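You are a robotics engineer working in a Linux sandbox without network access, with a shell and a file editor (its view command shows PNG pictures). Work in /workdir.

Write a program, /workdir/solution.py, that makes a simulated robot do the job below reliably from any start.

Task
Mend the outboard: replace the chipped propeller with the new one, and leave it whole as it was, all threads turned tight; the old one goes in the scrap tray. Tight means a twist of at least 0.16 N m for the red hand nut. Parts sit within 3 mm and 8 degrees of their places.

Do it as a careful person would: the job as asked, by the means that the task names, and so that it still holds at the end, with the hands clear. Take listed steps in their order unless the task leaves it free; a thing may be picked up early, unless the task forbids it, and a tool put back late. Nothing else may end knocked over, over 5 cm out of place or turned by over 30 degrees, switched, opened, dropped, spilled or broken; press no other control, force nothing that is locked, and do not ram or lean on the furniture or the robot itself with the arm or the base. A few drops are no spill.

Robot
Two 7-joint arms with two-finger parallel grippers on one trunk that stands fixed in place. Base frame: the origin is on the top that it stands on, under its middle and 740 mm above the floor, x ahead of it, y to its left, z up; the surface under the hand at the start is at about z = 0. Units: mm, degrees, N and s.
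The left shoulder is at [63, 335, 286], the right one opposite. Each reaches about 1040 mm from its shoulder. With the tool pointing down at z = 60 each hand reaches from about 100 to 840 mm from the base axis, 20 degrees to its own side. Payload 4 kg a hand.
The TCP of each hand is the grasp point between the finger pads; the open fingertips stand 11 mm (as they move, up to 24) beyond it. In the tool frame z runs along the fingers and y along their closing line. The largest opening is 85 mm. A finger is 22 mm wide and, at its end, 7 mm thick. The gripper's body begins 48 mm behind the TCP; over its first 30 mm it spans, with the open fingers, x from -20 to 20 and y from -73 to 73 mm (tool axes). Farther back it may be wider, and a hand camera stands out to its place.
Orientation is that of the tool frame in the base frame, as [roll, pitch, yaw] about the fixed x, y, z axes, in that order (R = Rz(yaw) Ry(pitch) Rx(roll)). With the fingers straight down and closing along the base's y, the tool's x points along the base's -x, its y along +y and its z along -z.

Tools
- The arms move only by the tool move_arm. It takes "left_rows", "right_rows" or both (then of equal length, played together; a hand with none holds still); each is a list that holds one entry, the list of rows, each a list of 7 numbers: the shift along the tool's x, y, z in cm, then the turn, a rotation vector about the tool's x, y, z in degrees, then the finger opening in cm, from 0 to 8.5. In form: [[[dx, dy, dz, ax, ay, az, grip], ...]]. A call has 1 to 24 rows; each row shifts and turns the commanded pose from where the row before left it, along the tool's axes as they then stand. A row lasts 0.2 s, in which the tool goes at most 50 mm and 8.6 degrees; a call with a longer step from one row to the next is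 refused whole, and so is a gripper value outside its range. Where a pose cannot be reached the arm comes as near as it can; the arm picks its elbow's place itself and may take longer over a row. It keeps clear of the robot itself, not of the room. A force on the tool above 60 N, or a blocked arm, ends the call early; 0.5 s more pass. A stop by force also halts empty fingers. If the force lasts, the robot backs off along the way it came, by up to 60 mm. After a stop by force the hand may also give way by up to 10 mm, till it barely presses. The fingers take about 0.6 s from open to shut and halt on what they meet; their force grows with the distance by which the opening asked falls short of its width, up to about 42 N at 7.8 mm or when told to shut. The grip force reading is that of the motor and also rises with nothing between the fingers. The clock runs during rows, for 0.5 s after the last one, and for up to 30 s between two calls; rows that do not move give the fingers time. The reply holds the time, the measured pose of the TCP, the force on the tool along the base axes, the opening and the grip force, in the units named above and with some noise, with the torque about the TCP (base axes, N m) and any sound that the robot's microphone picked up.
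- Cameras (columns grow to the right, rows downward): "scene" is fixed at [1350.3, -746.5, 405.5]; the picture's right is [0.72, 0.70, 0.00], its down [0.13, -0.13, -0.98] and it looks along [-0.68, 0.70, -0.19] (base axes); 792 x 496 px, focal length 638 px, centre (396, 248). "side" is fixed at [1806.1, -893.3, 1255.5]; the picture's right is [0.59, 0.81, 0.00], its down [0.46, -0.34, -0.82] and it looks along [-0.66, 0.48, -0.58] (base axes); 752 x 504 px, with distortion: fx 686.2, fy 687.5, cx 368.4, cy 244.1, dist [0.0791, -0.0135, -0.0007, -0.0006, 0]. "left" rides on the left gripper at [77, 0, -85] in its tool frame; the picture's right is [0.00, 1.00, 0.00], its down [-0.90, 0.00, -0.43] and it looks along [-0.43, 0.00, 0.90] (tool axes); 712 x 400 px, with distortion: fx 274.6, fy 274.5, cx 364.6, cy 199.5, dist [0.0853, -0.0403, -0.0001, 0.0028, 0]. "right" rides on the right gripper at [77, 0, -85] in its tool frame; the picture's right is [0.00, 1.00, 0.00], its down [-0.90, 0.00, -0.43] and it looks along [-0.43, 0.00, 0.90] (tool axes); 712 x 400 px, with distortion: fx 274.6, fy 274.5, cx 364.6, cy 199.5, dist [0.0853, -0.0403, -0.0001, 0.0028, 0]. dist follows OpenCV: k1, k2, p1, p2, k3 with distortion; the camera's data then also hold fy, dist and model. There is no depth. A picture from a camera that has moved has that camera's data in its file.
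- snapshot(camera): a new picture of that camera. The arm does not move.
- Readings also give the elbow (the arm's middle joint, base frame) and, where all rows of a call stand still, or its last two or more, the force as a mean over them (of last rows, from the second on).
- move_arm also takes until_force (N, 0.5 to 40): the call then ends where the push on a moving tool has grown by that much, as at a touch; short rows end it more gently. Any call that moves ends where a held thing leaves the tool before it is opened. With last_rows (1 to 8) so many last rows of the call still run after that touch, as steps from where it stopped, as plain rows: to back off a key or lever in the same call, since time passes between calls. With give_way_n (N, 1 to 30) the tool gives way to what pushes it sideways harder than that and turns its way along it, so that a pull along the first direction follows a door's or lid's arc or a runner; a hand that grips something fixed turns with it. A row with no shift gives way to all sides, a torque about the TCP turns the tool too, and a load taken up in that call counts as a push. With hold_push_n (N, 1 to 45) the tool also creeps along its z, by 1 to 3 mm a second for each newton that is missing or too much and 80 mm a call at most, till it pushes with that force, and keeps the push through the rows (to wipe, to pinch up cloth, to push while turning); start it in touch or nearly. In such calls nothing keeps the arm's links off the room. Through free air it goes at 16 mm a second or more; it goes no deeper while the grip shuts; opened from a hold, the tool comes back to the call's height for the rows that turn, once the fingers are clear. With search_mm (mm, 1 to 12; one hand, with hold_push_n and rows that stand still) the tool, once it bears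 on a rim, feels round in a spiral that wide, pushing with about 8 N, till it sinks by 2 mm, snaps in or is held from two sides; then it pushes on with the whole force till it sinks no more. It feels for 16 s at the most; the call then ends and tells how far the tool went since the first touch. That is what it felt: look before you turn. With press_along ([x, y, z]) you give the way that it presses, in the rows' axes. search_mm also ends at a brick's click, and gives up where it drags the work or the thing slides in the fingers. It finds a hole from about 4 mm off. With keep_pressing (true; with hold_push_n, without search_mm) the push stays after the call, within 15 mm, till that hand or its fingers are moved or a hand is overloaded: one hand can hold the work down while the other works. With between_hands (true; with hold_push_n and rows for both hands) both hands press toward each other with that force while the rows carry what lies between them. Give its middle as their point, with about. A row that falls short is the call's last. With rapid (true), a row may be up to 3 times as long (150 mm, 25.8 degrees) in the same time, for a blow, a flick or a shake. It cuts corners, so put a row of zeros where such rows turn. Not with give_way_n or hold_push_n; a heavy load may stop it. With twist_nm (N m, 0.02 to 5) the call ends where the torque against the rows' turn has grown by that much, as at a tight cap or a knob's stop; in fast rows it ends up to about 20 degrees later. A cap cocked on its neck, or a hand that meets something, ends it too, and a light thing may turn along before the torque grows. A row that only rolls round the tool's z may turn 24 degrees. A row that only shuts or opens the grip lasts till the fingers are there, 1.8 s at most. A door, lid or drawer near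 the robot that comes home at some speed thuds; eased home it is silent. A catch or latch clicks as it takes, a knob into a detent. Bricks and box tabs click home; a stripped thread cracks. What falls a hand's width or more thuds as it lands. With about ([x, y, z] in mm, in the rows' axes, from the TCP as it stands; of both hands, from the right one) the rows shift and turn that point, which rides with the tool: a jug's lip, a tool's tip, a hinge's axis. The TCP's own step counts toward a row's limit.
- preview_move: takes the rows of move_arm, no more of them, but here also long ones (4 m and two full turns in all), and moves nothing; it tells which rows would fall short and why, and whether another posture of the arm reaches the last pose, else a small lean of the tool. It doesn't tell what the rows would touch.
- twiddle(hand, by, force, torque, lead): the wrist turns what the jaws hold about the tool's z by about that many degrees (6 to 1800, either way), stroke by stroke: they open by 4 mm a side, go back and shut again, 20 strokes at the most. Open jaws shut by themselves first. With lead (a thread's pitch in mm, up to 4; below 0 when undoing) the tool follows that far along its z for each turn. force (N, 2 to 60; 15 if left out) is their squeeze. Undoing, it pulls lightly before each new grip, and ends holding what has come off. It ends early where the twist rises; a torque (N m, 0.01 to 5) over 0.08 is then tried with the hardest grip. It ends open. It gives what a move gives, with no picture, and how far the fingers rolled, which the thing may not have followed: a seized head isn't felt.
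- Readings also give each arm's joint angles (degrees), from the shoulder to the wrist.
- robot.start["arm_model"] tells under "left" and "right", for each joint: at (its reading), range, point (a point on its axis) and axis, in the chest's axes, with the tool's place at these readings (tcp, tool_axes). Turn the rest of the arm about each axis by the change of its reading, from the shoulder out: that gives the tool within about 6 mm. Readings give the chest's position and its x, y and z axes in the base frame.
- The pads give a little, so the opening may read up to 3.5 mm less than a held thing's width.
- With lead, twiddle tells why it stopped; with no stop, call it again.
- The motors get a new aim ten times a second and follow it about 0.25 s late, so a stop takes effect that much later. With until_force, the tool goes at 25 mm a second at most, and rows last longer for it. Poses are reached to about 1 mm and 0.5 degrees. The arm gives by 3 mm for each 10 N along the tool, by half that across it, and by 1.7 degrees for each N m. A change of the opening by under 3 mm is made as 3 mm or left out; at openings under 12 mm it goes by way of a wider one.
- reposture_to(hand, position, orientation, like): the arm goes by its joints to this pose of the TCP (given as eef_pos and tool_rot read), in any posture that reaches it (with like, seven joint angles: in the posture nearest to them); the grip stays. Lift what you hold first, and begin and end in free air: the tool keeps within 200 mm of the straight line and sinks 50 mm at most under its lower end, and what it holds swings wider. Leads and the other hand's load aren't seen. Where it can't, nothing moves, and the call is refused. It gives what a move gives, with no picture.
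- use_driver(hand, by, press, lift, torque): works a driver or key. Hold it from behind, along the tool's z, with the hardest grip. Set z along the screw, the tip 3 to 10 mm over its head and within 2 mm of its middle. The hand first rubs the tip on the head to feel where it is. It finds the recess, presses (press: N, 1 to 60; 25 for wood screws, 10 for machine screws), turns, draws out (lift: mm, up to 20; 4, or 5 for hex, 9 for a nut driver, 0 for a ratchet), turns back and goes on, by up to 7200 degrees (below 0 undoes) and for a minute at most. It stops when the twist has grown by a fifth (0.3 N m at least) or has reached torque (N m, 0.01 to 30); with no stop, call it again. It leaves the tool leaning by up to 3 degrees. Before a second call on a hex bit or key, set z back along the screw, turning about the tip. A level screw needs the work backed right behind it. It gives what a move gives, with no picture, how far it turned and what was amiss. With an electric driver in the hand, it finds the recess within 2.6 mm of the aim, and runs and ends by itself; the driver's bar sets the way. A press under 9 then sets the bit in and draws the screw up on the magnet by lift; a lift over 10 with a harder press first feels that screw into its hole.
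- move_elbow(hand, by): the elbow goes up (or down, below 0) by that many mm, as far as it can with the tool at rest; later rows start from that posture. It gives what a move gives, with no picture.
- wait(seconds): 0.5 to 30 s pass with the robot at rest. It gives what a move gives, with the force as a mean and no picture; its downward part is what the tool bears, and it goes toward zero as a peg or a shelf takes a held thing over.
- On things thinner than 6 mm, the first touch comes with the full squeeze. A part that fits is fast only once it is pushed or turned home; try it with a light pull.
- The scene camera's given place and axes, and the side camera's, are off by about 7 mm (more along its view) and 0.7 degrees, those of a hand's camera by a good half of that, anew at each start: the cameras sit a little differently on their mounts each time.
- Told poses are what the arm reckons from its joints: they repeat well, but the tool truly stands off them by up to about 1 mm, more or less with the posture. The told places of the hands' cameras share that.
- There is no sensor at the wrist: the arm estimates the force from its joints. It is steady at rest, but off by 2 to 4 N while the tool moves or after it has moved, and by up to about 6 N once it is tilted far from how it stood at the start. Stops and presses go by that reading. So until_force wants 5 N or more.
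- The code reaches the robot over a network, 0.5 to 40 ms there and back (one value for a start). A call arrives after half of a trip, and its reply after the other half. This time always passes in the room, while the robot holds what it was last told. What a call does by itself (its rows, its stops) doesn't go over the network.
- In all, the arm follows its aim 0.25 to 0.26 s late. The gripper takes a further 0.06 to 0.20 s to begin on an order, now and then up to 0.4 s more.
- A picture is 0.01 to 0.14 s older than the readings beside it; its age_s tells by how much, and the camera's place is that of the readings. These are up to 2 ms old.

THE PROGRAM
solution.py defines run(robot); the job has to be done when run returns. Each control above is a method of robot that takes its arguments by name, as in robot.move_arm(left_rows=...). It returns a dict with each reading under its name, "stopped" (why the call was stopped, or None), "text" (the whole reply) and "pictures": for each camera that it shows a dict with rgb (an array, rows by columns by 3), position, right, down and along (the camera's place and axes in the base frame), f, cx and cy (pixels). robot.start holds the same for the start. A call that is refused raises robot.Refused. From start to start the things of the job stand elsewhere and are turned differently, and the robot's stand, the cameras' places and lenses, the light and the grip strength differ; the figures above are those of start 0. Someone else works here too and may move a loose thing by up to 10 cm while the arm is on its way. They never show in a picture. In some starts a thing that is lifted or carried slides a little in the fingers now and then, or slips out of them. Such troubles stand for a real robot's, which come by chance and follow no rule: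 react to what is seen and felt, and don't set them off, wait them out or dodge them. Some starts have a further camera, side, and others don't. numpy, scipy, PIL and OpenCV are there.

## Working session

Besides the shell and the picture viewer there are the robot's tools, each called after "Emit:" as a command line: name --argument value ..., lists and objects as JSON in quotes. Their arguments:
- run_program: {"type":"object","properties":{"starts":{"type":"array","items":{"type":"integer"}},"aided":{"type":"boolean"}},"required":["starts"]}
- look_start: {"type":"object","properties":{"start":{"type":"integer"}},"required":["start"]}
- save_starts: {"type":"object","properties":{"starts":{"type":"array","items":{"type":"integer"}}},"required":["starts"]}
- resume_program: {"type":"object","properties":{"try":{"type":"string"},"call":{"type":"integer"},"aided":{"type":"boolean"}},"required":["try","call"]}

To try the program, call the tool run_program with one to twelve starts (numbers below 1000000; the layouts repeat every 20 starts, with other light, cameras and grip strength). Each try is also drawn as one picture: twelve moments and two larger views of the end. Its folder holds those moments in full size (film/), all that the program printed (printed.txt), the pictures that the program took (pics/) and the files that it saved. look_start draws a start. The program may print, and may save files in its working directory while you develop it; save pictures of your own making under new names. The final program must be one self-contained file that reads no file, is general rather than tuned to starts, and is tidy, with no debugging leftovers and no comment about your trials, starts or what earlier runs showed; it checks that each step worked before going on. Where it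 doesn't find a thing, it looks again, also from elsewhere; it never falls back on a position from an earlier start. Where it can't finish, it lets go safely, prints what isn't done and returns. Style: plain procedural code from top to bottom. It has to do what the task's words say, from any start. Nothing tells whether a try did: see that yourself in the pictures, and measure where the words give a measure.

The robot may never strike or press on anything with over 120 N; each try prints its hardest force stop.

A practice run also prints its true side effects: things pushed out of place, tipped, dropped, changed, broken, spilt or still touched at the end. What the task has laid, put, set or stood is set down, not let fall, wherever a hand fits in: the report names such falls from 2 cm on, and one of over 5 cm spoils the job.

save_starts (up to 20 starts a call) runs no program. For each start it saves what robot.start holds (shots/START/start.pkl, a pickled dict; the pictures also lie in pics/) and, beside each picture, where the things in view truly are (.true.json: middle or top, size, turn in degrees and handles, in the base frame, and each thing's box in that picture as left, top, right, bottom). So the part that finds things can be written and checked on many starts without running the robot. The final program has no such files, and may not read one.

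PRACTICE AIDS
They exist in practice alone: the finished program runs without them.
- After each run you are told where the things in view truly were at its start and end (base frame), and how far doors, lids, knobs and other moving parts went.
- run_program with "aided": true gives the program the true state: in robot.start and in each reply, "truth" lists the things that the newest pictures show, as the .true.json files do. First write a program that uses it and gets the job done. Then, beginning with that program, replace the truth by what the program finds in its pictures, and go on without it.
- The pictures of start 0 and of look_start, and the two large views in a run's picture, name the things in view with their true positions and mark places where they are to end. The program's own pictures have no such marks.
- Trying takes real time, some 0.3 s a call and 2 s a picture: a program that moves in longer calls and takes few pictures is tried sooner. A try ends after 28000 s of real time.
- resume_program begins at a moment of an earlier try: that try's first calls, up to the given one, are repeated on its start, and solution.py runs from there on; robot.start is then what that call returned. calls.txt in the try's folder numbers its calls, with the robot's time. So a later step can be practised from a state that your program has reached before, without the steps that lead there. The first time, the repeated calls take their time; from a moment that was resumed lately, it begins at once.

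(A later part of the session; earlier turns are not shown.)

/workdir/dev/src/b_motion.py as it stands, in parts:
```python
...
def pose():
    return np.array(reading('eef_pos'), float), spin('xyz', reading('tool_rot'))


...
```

View /workdir/runs/030_start60/film.png

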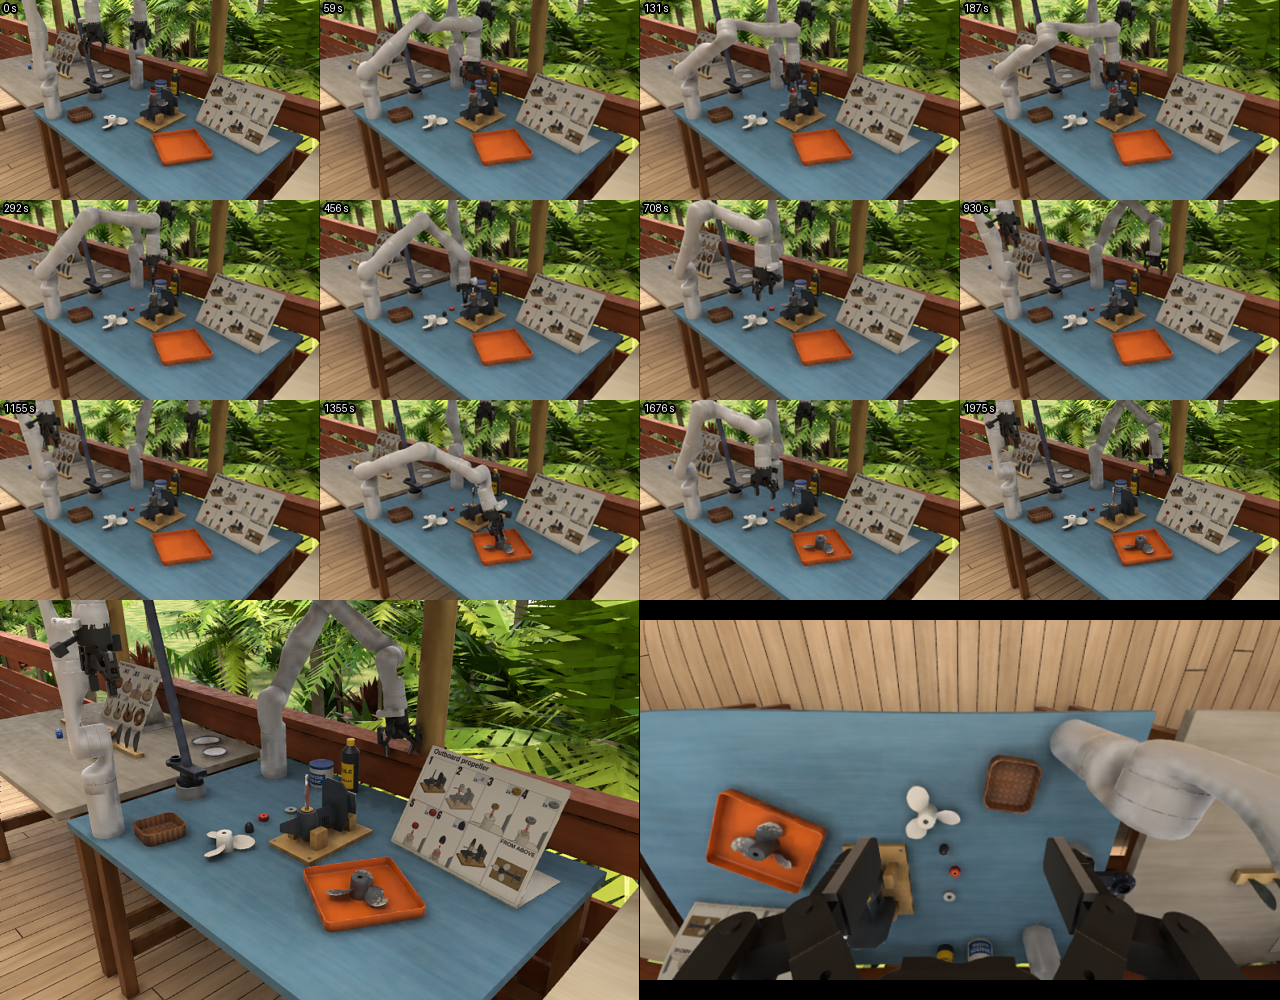

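```bash
cd /workdir; cat > dev/f.sh <<'EOF'
#!/bin/sh
awk -v a=$2 -v b=$3 '$1+0>=a && $1+0<=b' /workdir/runs/$1/log.txt | grep -v "^ *fit\|move_elbow" | sed 's/  */ /g; s/stopped in row//; s/the commanded pose.*\[\]//; s/ Tz[-0-9.]*//' | cut -c1-${4:-230}
EOF
sh dev/f.sh 030_start79 845 880 260; echo; sh dev/f.sh 030_start79 1300 1330 260; echo; sh dev/f.sh 030_start64 925 936; sh dev/f.sh 030_start64 1280 1290
```

```text
 847.7 < travel([483.4, 76.8, 71.8] -15.00 35) = None | l [483.2,76.5,72.0] [-15,35] F[-0.9,1.3,-0.4] gap62.6 j[31,36,-11,129,-49,-26,29] 
 847.7 < still_there(ring 14) = True | T[480.0,99.0,6.0] y-66.0 t180
 850.5 < still_there(ring 7) = True | T[480.0,99.0,6.0] y-66.0 t180
 850.5 < approach(ring -15.00 35 62.00) = True | l [513.4,68.5,26.5] [-15,35] F[-1.0,1.5,0.8] gap62.6 j[28,45,-13,124,-42,-31,25] T[480.0,99.0,6.0] y-66.0 t180
 851.8 < shut_on(ring) = None | l [513.3,68.8,27.4] [-15,35] F[-0.8,2.3,1.7] gap38.4 j[28,45,-13,124,-42,-30,25] T[522.0,66.0,6.0] y-67.0 t180
 853.6 < parking_spot(ring 35.00) = ([330.0, 470.0] -32.59) | T[491.0,75.0,58.0] y-67.0 t180
 862.5 < travel([323.5, 474.1, 136.6] -32.59 35.00) = None | l [324.0,473.2,137.1] [-32,35] F[-0.8,1.7,0.9] gap38.4 j[-101,98,-125,136,-108,-86,175] T[331.0,469.0,115.0] y-84.0 t179
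 864.8 call392 move_arm {} STOP: 4 (left hand): the arm was blocked (upper arm on something outside); the co ['left hand out of reach, approached as far as the arm can: row 4 (row 4: joint 2, 7 at its end (1 is at the shoulder); short by 9.0 mm and 0.0 degrees
 866.1 call393 move_arm {'until_force': 6} STOP: 5 (left hand): the arm was blocked (upper arm on something outside); the co ['the left upper arm leant on something, up to 86 N', 'hardest press of base, trunk or arm so far: 84 N', 'stops so far: 2'] l [322.7,4
 867.1 call394 move_arm {'until_force': 6} STOP: 3 (left hand): the arm was blocked (upper arm on something outside); the co ['the left upper arm leant on something, up to 66 N', 'hardest press of base, trunk or arm so far: 84 N', 'stops so far: 3'] l [320.7,4
 867.1 < lower(26.59) = 60.21 | l [320.7,496.8,86.8] [-33,32] F[-1.1,1.2,-1.9] gap38.4 j[-90,118,-140,137,-100,-111,176] T[327.0,493.0,65.0] y-84.0 t177
 868.3 call395 move_arm {} STOP: ['the left upper arm leant on something, up to 13 N', 'hardest press of base, trunk or arm so far: 84 N', 'stops so far: 3'] l [322.7,473.0,136.7] [-33,32] F[0.3,0.7,-1.1] gap38.4 j[-94,103,-134,136,-108,-97,169] T[329.0,469.0,
 868.3 < parking_spot(ring 35.00) = ([440.0, 490.0] -7.17) | T[329.0,469.0,114.0] y-84.0 t177
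 872.0 call397 move_arm {} STOP: ['hardest press of base, trunk or arm so far: 84 N', 'stops so far: 3'] l [432.6,490.2,136.3] [-7,35] F[-1.4,1.8,-0.1] gap38.4 j[-86,89,-114,136,-84,-80,136] T[441.0,489.0,114.0] y-59.0 t180
 872.0 < travel([432.4, 491.0, 136.6] -7.17 35.00) = None | l [432.6,490.2,136.3] [-7,35] F[-1.4,1.8,-0.1] gap38.4 j[-86,89,-114,136,-84,-80,136] T[441.0,489.0,114.0] y-59.0 t180
 873.4 call399 move_arm {} STOP: ['hardest press of base, trunk or arm so far: 84 N', 'stops so far: 3'] l [431.8,490.9,46.3] [-7,35] F[-0.1,0.6,0.2] gap38.4 j[-88,102,-101,139,-67,-80,138] T[440.0,490.0,24.0] y-59.0 t180
 875.1 call400 move_arm {'until_force': 6} STOP: ['hardest press of base, trunk or arm so far: 84 N', 'stops so far: 3'] l [431.9,491.3,30.3] [-7,35] F[0.1,0.5,-1.2] gap38.4 j[-88,104,-99,139,-64,-80,139] T[441.0,490.0,8.0] y-59.0 t180
 876.8 call401 move_arm {'until_force': 6} STOP: 6 (left hand): the force on the tool changed by as much as was asked; the c ['hardest press of base, trunk or arm so far: 84 N', 'stops so far: 3'] l [432.5,491.6,27.3] [-7,35] F[-1.1,1.2,1.8] gap38.4 j[-88,104,
 876.8 < lower(26.59) = 0.71 | l [432.5,491.6,27.3] [-7,35] F[-1.1,1.2,1.8] gap38.4 j[-88,104,-98,139,-64,-79,139] T[441.0,490.0,6.0] y-59.0 t180
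 878.0 call402 move_arm {} STOP: ['hardest press of base, trunk or arm so far: 84 N', 'stops so far: 3'] l [432.5,491.7,27.3] [-7,35] F[-0.7,1.0,1.3] gap62.6 j[-88,104,-98,139,-64,-79,139] T[441.0,490.0,6.0] y-59.0 t180
 879.1 call403 move_arm {} STOP: ['hardest press of base, trunk or arm so far: 84 N', 'stops so far: 3'] l [432.2,491.3,82.3] [-7,35] F[0.1,1.4,-0.4] gap62.6 j[-87,96,-106,138,-74,-79,137] 
 879.1 < release(ring {at=[440.0, 490.0, 5.6] up=[0.0, 0.0, 1.0] yaw=7.83}) = None | l [432.2,491.3,82.3] [-7,35] F[0.1,1.4,-0.4] gap62.6 j[-87,96,-106,138,-74,-79,137] T[441.0,490.0,6.0] y-59.0 t180
 879.1 < park(ring 35.00) = None | l [432.2,491.3,82.3] [-7,35] F[0.1,1.4,-0.4] gap62.6 j[-87,96,-106,138,-74,-79,137] T[441.0,490.0,6.0] y-59.0 t180

1300.6 call644 move_arm {} STOP: ['hardest press of base, trunk or arm so far: 84 N', 'stops so far: 3'] l [329.2,249.8,262.2] [-15,0] F[0.6,0.5,0.6] gap27.2 j[30,-1,13,116,0,64,-2] T[456.0,-74.0,15.0] y25.0 t0
1301.3 call645 move_arm {} STOP: ['hardest press of base, trunk or arm so far: 84 N', 'stops so far: 3'] l [330.2,250.6,263.3] [-15,0] F[-0.1,1.5,-0.1] gap27.2 j[30,-1,14,116,0,65,-1] T[456.0,-74.0,15.0] y25.0 t0
1303.5 call646 move_arm {'until_force': 6} STOP: ['hardest press of base, trunk or arm so far: 84 N', 'stops so far: 3'] l [330.1,250.4,239.4] [-15,0] F[0.4,1.3,-0.5] gap27.2 j[29,1,14,119,0,60,-1] T[456.0,-74.0,15.0] y25.0 t0
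1305.3 call647 move_arm {'until_force': 6} STOP: 6 (left hand): the force on the tool changed by as much as was asked; the c ['hardest press of base, trunk or arm so far: 84 N', 'stops so far: 3'] l [330.1,249.8,237.0] [-15,0] F[-0.8,1.9,0.5] gap27.2 j[30,1,13
1305.3 < lower(236.10) = 0.90 | l [330.1,249.8,237.0] [-15,0] F[-0.8,1.9,0.5] gap27.2 j[30,1,13,119,0,60,-2] T[456.0,-74.0,15.0] y25.0 t0
1305.3 < thread_on(cap) = {at=[329.5, 250.5, 225.0] up=[0.0, 0.0, 1.0] yaw=270.00 mounted=True loose=True} | l [330.1,249.8,237.0] [-15,0] F[-0.8,1.9,0.5] gap27.2 j[30,1,13,119,0,60,-2] T[456.0,-74.0,15.0] y25.0 t0
1306.2 call648 move_arm {} STOP: ['hardest press of base, trunk or arm so far: 84 N', 'stops so far: 3'] l [330.1,249.8,236.9] [-15,0] F[-0.2,1.8,-0.1] gap51.7 j[30,1,13,119,0,60,-2] 
1307.3 call649 move_arm {} STOP: ['hardest press of base, trunk or arm so far: 84 N', 'stops so far: 3'] l [330.0,251.1,291.8] [-15,0] F[0.6,0.2,-0.1] gap51.7 j[29,-2,13,112,0,70,-2] 
1307.3 < release(cap {at=[329.5, 250.5, 225.0] up=[0.0, 0.0, 1.0] yaw=270.00 mounted=True loose=True}) = None | l [330.0,251.1,291.8] [-15,0] F[0.6,0.2,-0.1] gap51.7 j[29,-2,13,112,0,70,-2] T[456.0,-74.0,15.0] y25.0 t0
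1308.5 call650 move_arm {} STOP: ['hardest press of base, trunk or arm so far: 84 N', 'stops so far: 3'] l [329.9,251.1,291.5] [-15,0] F[0.8,0.1,0.0] gap0.0 j[29,-2,13,112,0,70,-2] 
1309.2 call651 move_arm {} STOP: ['hardest press of base, trunk or arm so far: 84 N', 'stops so far: 3'] l [329.3,250.1,276.5] [-15,0] F[0.0,0.8,0.9] gap0.0 j[29,-2,13,114,0,68,-1] 
1310.5 call652 move_arm {'until_force': 6} STOP: ['hardest press of base, trunk or arm so far: 84 N', 'stops so far: 3'] l [329.8,250.3,267.1] [-15,0] F[0.7,1.9,0.8] gap0.0 j[29,-1,13,115,0,66,-1] 
1312.4 call653 move_arm {'until_force': 6} STOP: 7 (left hand): the force on the tool changed by as much as was asked; the c ['hardest press of base, trunk or arm so far: 84 N', 'stops so far: 3'] l [330.4,249.7,265.1] [-15,0] F[-0.5,2.1,0.7] gap0.0 j[29,-1,12
1312.4 < lower(264.24) = 0.86 | l [330.4,249.7,265.1] [-15,0] F[-0.5,2.1,0.7] gap0.0 j[29,-1,12,116,1,65,-2] 
1313.3 call654 move_arm {} STOP: ['hardest press of base, trunk or arm so far: 84 N', 'stops so far: 3'] l [330.4,249.9,265.0] [-15,0] F[-0.9,1.4,3.9] gap0.0 j[29,-1,12,116,1,65,-2] 
1314.2 call655 move_arm {} STOP: ['hardest press of base, trunk or arm so far: 84 N', 'stops so far: 3'] l [330.6,249.9,264.9] [-15,0] F[-2.3,1.4,9.2] gap0.0 j[29,-1,12,116,1,65,-2] 
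1315.2 call656 move_arm {} STOP: ['hardest press of base, trunk or arm so far: 84 N', 'stops so far: 3'] l [330.8,249.8,264.8] [-15,0] F[-2.7,2.0,14.3] gap0.0 j[29,-1,12,116,1,65,-2] 
1316.1 call657 move_arm {} STOP: ['hardest press of base, trunk or arm so far: 84 N', 'stops so far: 3'] l [331.1,249.5,264.7] [-15,0] F[-1.8,3.0,18.6] gap0.0 j[29,-1,12,116,1,65,-2] 
1317.0 call658 move_arm {} STOP: ['heard: snap', 'hardest press of base, trunk or arm so far: 84 N', 'stops so far: 3'] l [330.2,249.8,264.0] [-15,0] F[-4.6,2.4,23.0] gap0.0 j[29,-1,12,116,0,65,-2] 
1318.0 call659 move_arm {} STOP: ['hardest press of base, trunk or arm so far: 84 N', 'stops so far: 3'] l [329.8,250.2,295.0] [-15,0] F[-0.8,1.1,-1.2] gap0.0 j[29,-2,12,111,1,71,-2] 
1318.0 < press_cap() = True | l [329.8,250.2,295.0] [-15,0] F[-0.8,1.1,-1.2] gap0.0 j[29,-2,12,111,1,71,-2] 
1319.2 call660 move_arm {} STOP: ['hardest press of base, trunk or arm so far: 84 N', 'stops so far: 3'] l [329.7,250.5,310.2] [-15,0] F[-0.7,0.8,-0.9] gap84.7 j[29,-3,12,109,0,74,-2] 
1319.2 < travel([329.5, 250.5, 310.0] -15.00) = None | l [329.7,250.5,310.2] [-15,0] F[-0.7,0.8,-0.9] gap84.7 j[29,-3,12,109,0,74,-2] 
1319.2 < sits_on_shaft(cap) = True | l [329.7,250.5,310.2] [-15,0] F[-0.7,0.8,-0.9] gap84.7 j[29,-3,12,109,0,74,-2] T[456.0,-74.0,15.0] y25.0 t0
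1319.2 < mount(cap) = True | l [329.7,250.5,310.2] [-15,0] F[-0.7,0.8,-0.9] gap84.7 j[29,-3,12,109,0,74,-2] T[456.0,-74.0,15.0] y25.0 t0
1320.0 call662 move_arm {} STOP: ['hardest press of base, trunk or arm so far: 84 N', 'stops so far: 3'] l [329.7,250.4,310.1] [-15,0] F[-0.7,0.8,-0.8] gap84.7 j[29,-3,12,109,0,74,-2] 
1320.7 call663 move_arm {} STOP: ['hardest press of base, trunk or arm so far: 84 N', 'stops so far: 3'] l [329.7,250.4,310.2] [-15,0] F[-0.7,0.9,-0.9] gap84.7 j[29,-3,12,109,0,74,-2] 
1325.1 call664 move_arm {} STOP: ['hardest press of base, trunk or arm so far: 84 N', 'stops so far: 3'] l [299.8,379.9,481.0] [90,0] F[-0.7,2.2,0.7] gap84.7 j[8,-9,16,82,2,106,-82] 
1325.1 < travel([300.0, 380.0, 480.0] 90.00) = None | l [299.8,379.9,481.0] [90,0] F[-0.7,2.2,0.7] gap84.7 j[8,-9,16,82,2,106,-82] 

 931.8 call429 move_arm {} STOP: 1 (left hand): the force on the tool passed its limit at 69 N (the readings ['stops so far: 1, the hardest at 69 N'] l [616.0,70.7,273.1] [55,0] F[0.8,-1.2,5.0] gap86.0 j[36,48,31,43,-22,95,-70] 
 933.3 call430 move_arm {} STOP: ['stops so far: 1, the hardest at 69 N'] l [616.7,71.1,300.8] [55,1] F[2.2,-0.4,1.9] gap85.3 j[35,46,31,42,-22,96,-71] 
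 934.5 call431 move_arm {} STOP: ['stops so far: 1, the hardest at 69 N'] l [613.9,71.5,272.0] [55,0] F[-4.8,7.7,36.5] gap86.8 j[35,48,30,43,-22,94,-70] 
 935.5 call432 move_arm {} STOP: 1 (left hand): the force on the tool passed its limit at 75 N (the readings ['stops so far: 2, the hardest at 75 N'] l [615.1,70.9,273.1] [55,0] F[1.0,-1.9,4.1] gap86.0 j[35,48,30,42,-21,95,-70] 
1282.1 call579 move_arm {} STOP: ['stops so far: 3, the hardest at 75 N'] l [590.4,110.4,140.6] [70,0] F[-10.4,5.8,41.7] gap85.0 j[32,41,18,79,-14,57,-82] 
1283.0 call580 move_arm {} STOP: 1 (left hand): the force on the tool passed its limit at 64 N (the readings ['stops so far: 4, the hardest at 75 N'] l [593.8,109.2,140.0] [70,1] F[-2.0,0.9,9.9] gap85.3 j[34,39,18,84,-14,50,-82] 
1283.0 < travel([586.8, 110.9, 96.0] 69.52) = EXC Refused row 1 steps farther than a row can; nothing moved | l [593.8,109.2,140.0] [70,1] F[-2.0,0.9,9.9] gap85.3 j[34,39,18,84,-14,50,-82] 
1283.0 < examine(nut [646.8, 110.9, 16.0]) = EXC Refused row 1 steps farther than a row can; nothing moved | T[-1207.0,1442.0,-723.0] y153.0 t90
1283.0 < find(nut [230.6, 250.3]) = EXC Refused row 1 steps farther than a row can; nothing moved | l [593.8,109.2,140.0] [70,1] F[-2.0,0.9,9.9] gap85.3 j[34,39,18,84,-14,50,-82] T[-1207.0,1442.0,-723.0] y153.0 t90
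1283.0 < set_aside(nut) = EXC Refused row 1 steps farther than a row can; nothing moved | l [593.8,109.2,140.0] [70,1] F[-2.0,0.9,9.9] gap85.3 j[34,39,18,84,-14,50,-82] T[-1207.0,1442.0,-723.0] y153.0 t90
1283.8 call581 move_arm {} STOP: ['stops so far: 4, the hardest at 75 N'] l [593.4,109.1,140.9] [70,0] F[-0.5,0.6,10.7] gap85.3 j[33,40,18,83,-14,52,-82] 
1285.4 call582 move_arm {} STOP: ['stops so far: 4, the hardest at 75 N'] l [596.2,109.0,296.8] [70,0] F[2.4,0.2,2.1] gap85.3 j[29,40,15,51,-9,91,-87] 
```

```bash
cd /workdir && ls dev dev/src && wc -l dev/src/* && cat dev/build.sh && cat dev/src/a_head.py dev/src/b_motion.py
```

```text
dev:
a.png
b.png
bak
build.sh
bw.pkl
c3_new.py
cam.py
chk.py
f.sh
lib0.py
logs.py
m.png
mont.py
mounts.pkl
o1.txt
o2.txt
off.py
reach.py
rec.py
scenes0.png
scenes1.png
src
summ.py
t1.py
t10.py
t11.py
t12.py
t13.py
t14.py
t15.py
t16.py
t17.py
t18.py
t19.py
t2.py
t20.py
t21.py
t22.py
t23.py
t24.py
t25.py
t3.py
t4.py
t5.py
t6.py
t7.py
t8.py
t9.py
tv.py
v1.py
v2.py
v3.py

dev/src:
a_head.py
b_motion.py
c2_fit.py
c_vision.py
d_plan.py
dbg0.py
e_look.py
f_steps.py
x1.py
x2.py
x3.py
x4.py
x5.py
x6.py
x7.py
x8.py
z_dbg.py
   67 dev/src/a_head.py
  152 dev/src/b_motion.py
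  198 dev/src/c2_fit.py
  164 dev/src/c_vision.py
  144 dev/src/d_plan.py
   28 dev/src/dbg0.py
  203 dev/src/e_look.py
  522 dev/src/f_steps.py
   19 dev/src/x1.py
  200 dev/src/x2.py
   19 dev/src/x3.py
   13 dev/src/x4.py
   61 dev/src/x5.py
   25 dev/src/x6.py
   25 dev/src/x7.py
   19 dev/src/x8.py
   65 dev/src/z_dbg.py
 1924 total
#!/bin/sh
cd /workdir/dev/src
cat a_head.py b_motion.py c_vision.py c2_fit.py d_plan.py e_look.py f_steps.py > ../../solution.py
[ "$1" = final ] || cat z_dbg.py >> ../../solution.py
python -m py_compile ../../solution.py && wc -l ../../solution.py
import contextlib
import itertools
import math

import cv2
import numpy as np
from scipy import ndimage, optimize
from scipy.spatial.transform import Rotation

# The robot (mm).
SHOULDER = {'left': np.array([60.0, 330.0, 286.0]), 'right': np.array([60.0, -330.0, 286.0])}
SIDE = {'left': 1, 'right': -1}
UPPER_ARM, FOREARM, HAND = 420.8, 314.4, 309.5
CAMERA = np.array([77.0, 0.0, -85.0])
UP = np.array([0.0, 0.0, 1.0])
REST = np.array([300.0, 380.0, 480.0])  # where the idle left hand waits; the right one waits opposite
MEETING = np.array([450.0, 0.0, 440.0])  # where one hand passes a thing to the other
HOVER = 55.0
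SLIDE = 8.0  # how far a part may slide down in the fingers unnoticed
SHIFTING = 10.0  # the cost, in mm of room for the hand, of a grip that only shifts a lying part

# The outboard on its stand: the level of each part's underside on the shaft, and the stand as boxes
# (half width, from, to, height) in a frame on the shaft whose y runs up the outboard's leg.
SEAT = {'old': 118.0, 'new': 118.0, 'spacer': 170.0, 'ring': 182.0, 'nut': 193.0, 'cap': 210.0}
SHAFT_TOP = 221.0
BOARD_TOP = 12.0
STAND = [(85, -75, 190, BOARD_TOP), (58, -24, 24, 64), (46, 128, 166, 64), (16, -102, 176, 110),
         (32, -32, 32, 118), (66, 106, 124, 198), (44, 162, 178, 130)]
TRAY_HALF, TRAY_FLOOR, TRAY_RIM = 120.0, 4.0, 30.0

# The parts: name, radius, height, and width between the shut jaws.
TITLE = {'cap': 'cone cap', 'nut': 'hand nut', 'ring': 'anode ring', 'spacer': 'spacer',
         'old': 'chipped propeller', 'new': 'new propeller'}
RADIUS = {'cap': 14.0, 'nut': 17.0, 'ring': 19.5, 'spacer': 15.0, 'old': 86.0, 'new': 86.0}
HEIGHT = {'cap': 30.0, 'nut': 16.0, 'ring': 11.0, 'spacer': 12.0, 'old': 52.0, 'new': 52.0}
WIDTH = {'cap': 27.8, 'nut': 33.4, 'ring': 38.0, 'spacer': 29.2, 'old': 44.0, 'new': 44.0}
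PITCH, THREAD = 1.5, 9.0

# How the parts look: (radius, height) along the body, and the radii of the circles on the lower and upper face.
PROFILE = {'cap': [(13.3, 0), (13.7, 11), (12.5, 17.5), (10.6, 22.5), (7.7, 26.5), (2, 29.6)],
           'nut': [(16, 0), (16, 16)], 'ring': [(19.2, 0), (19.2, 11)], 'spacer': [(14.8, 0), (14.8, 12)],
           'old': [(24, 0), (21.5, 52)], 'new': [(24, 0), (21.5, 52)]}
MARKS = {'cap': ([], []), 'nut': ([4.4], [7.6, 4.3]), 'ring': ([19.2, 6.4], [19.2, 6.4]),
         'spacer': ([14.8, 6.4], [14.8, 6.4]), 'old': ([24, 6.4], [21.5, 6.4]), 'new': ([24, 6.4], [21.5, 6.4])}
PROPELLERS = ('old', 'new')
EITHER_WAY_UP = ('ring', 'spacer', 'old')

# The map of the work top.
CELL = 10.0
GRID = np.moveaxis(np.mgrid[-150:1200:CELL, -700:900:CELL], 0, 2)
TALLEST = 285.0
TOP_COLOUR = np.array([78.0, 104.0, 122.0], np.float32)

S = {}


class Stuck(Exception):
    """The job cannot go on."""


class Hidden(Stuck):
    """A loose part is not seen, or no hand gets at it."""


class Lost(Exception):
    """The part is not in the fingers."""


# ---------------------------------------------------------------- moving

def wrap(angle, period=360.0):
    return (angle + period / 2) % period - period / 2


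def spin(axis, angle):
    return Rotation.from_euler(axis, angle, degrees=True).as_matrix()


def above(xy, z):
    return np.array([xy[0], xy[1], z], float)


def bearing(angle):
    return np.array([math.cos(math.radians(angle)), math.sin(math.radians(angle))])


def tool_axes(heading, tilt=0.0):
    """Fingers down with the camera on the side `heading`; `tilt` leans the fingertips that way."""
    return spin('z', heading) @ np.diag([1.0, -1.0, -1.0]) @ spin('y', tilt)


def reading(name):
    return S['last'][S['hand'] + '_' + name]


def pose():
    return np.array(reading('eef_pos'), float), spin('xyz', reading('tool_rot'))


def azimuth(point, hand=None):
    d = np.asarray(point)[:2] - SHOULDER[hand or S['hand']][:2]
    return math.degrees(math.atan2(d[1], d[0]))


def attitude():
    """Heading and tilt of the tool, the heading counted on past 180 degrees as the wrist is wound."""
    p, axes = pose()
    wound = azimuth(p) - SIDE[S['hand']] * sum(reading('joint angles')[4::2])
    heading = wound + wrap(math.degrees(math.atan2(axes[0, 1], -axes[1, 1])) - wound)
    return heading, math.degrees(math.atan2(axes[2, 0], -axes[2, 2]))


def fingertip(gap):
    """How far the fingertips stand beyond the TCP at this opening."""
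    return math.sqrt(57.5 ** 2 - (gap / 2 - 5.5) ** 2) - 33


def row(shift=(0, 0, 0), turn=(0, 0, 0)):
    return [float(v) for v in (*np.divide(shift, 10), *turn, S['grip'][S['hand']] / 10)]


def play(rows, **options):
    """Runs the rows; tells why they were stopped, if they were."""
    for first in range(0, len(rows), 24):
        S['last'] = S['robot'].move_arm(**{S['hand'] + '_rows': [rows[first:first + 24]]}, **options)
        S['heard'] += [line for line in S['last']['text'].splitlines() if line.startswith('heard')]
        if S['last']['stopped']:
            return S['last']['stopped']
    return None


def jaws(gap):
    S['grip'][S['hand']] = gap
    play([row()])


def route(stops, step):
    """Rows that lead in straight lines through the stops, each a (point, heading, tilt)."""
    p, axes = pose()
    heading, tilt = attitude()
    rows = []
    for goal, new_heading, new_tilt in stops:
        start, length = p, np.linalg.norm(goal - p)
        turn = math.hypot(new_heading - heading, new_tilt - tilt)
        count = max(1, math.ceil(length / step), math.ceil(turn / 7.5))
        shares = np.cumsum([0.5] + [1] * (count - 1) + [0.5]) / count if count > 1 else [1.0]
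        for s in shares:
            q = start + s * (goal - start)
            turned = tool_axes(heading + s * (new_heading - heading), tilt + s * (new_tilt - tilt))
            rows.append(row(axes.T @ (q - p), Rotation.from_matrix(axes.T @ turned).as_rotvec(degrees=True)))
            p, axes = q, turned
        heading, tilt = new_heading, new_tilt
    return rows


def move(point, heading=None, tilt=None, step=40, **options):
    now = attitude()
    stop = (np.asarray(point, float), now[0] if heading is None else heading, now[1] if tilt is None else tilt)
    return play(route([stop], step), **options)


def back_off():
    p, axes = pose()
    move(p - HOVER * axes[:, 2])


def roll_rows(angle, step=22):
    count = max(1, math.ceil(abs(angle) / step))
    return [row(turn=(0, 0, angle / count))] * count


def settle(point, heading, tilt=0.0, within=0.5):
    """Brings the tool to a pose in free air, correcting what the first move leaves over."""
    for _ in range(4):
        p, axes = pose()
        angle = math.degrees(Rotation.from_matrix(axes.T @ tool_axes(heading, tilt)).magnitude())
        if np.linalg.norm((p - point)[:2]) < within and max(abs(p[2] - point[2]), angle) < within + 0.4:
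            return
        move(point, heading, tilt, step=25)


def arm_plan(point, heading, tilt, hand):
    """Joint angles of the elbow-up posture for a tool pose, or None where the arm does not reach it with ease."""
    along = tool_axes(heading, tilt)[:, 2]
    wrist = np.asarray(point) - HAND * along
    out, high = np.linalg.norm((wrist - SHOULDER[hand])[:2]), wrist[2] - SHOULDER[hand][2]
    span = math.hypot(out, high)
    if not 260 < span < 718 or out < 165 or np.linalg.norm((point - SHOULDER[hand])[:2]) < 110:
        return None
    if min(point[0], wrist[0]) < 0 or np.linalg.norm(wrist[:2] - REST[:2] * (1, -SIDE[hand])) < 200:
        return None
    elbow = math.acos((span ** 2 - UPPER_ARM ** 2 - FOREARM ** 2) / (2 * UPPER_ARM * FOREARM))
    lean = math.atan2(out, high) - math.atan2(FOREARM * math.sin(elbow), UPPER_ARM + FOREARM * math.cos(elbow))
    swing = azimuth(wrist, hand)
    forearm = above(bearing(swing) * math.sin(lean + elbow), math.cos(lean + elbow))
    bend = math.degrees(math.acos(np.clip(forearm @ along, -1, 1)))
    if bend > 114:
        return None
    side = -SIDE[hand]
    return [side * swing, math.degrees(lean), 0.0, math.degrees(elbow), 0.0, bend, side * wrap(heading - swing)]


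def swing_to(point, heading):
    """Goes by the joints into the elbow-up posture, fingers down; only for poses high above everything."""
    S['last'] = S['robot'].reposture_to(hand=S['hand'], position=[float(v) for v in point],
                                        orientation=[180.0, 0.0, float(wrap(heading))],
                                        like=arm_plan(point, heading, 0, S['hand']))


def unwind():
    """Takes the hand up high and the arm back into its plain posture."""
    swing = azimuth(pose()[0])
    move(above(pose()[0], max(pose()[0][2], 380)))
    swing_to(above(SHOULDER[S['hand']][:2] + 420 * bearing(swing), 420), swing)


def raise_elbow():
    if abs(reading('joint angles')[2]) > 35:
        S['last'] = S['robot'].move_elbow(hand=S['hand'], by=200)
```

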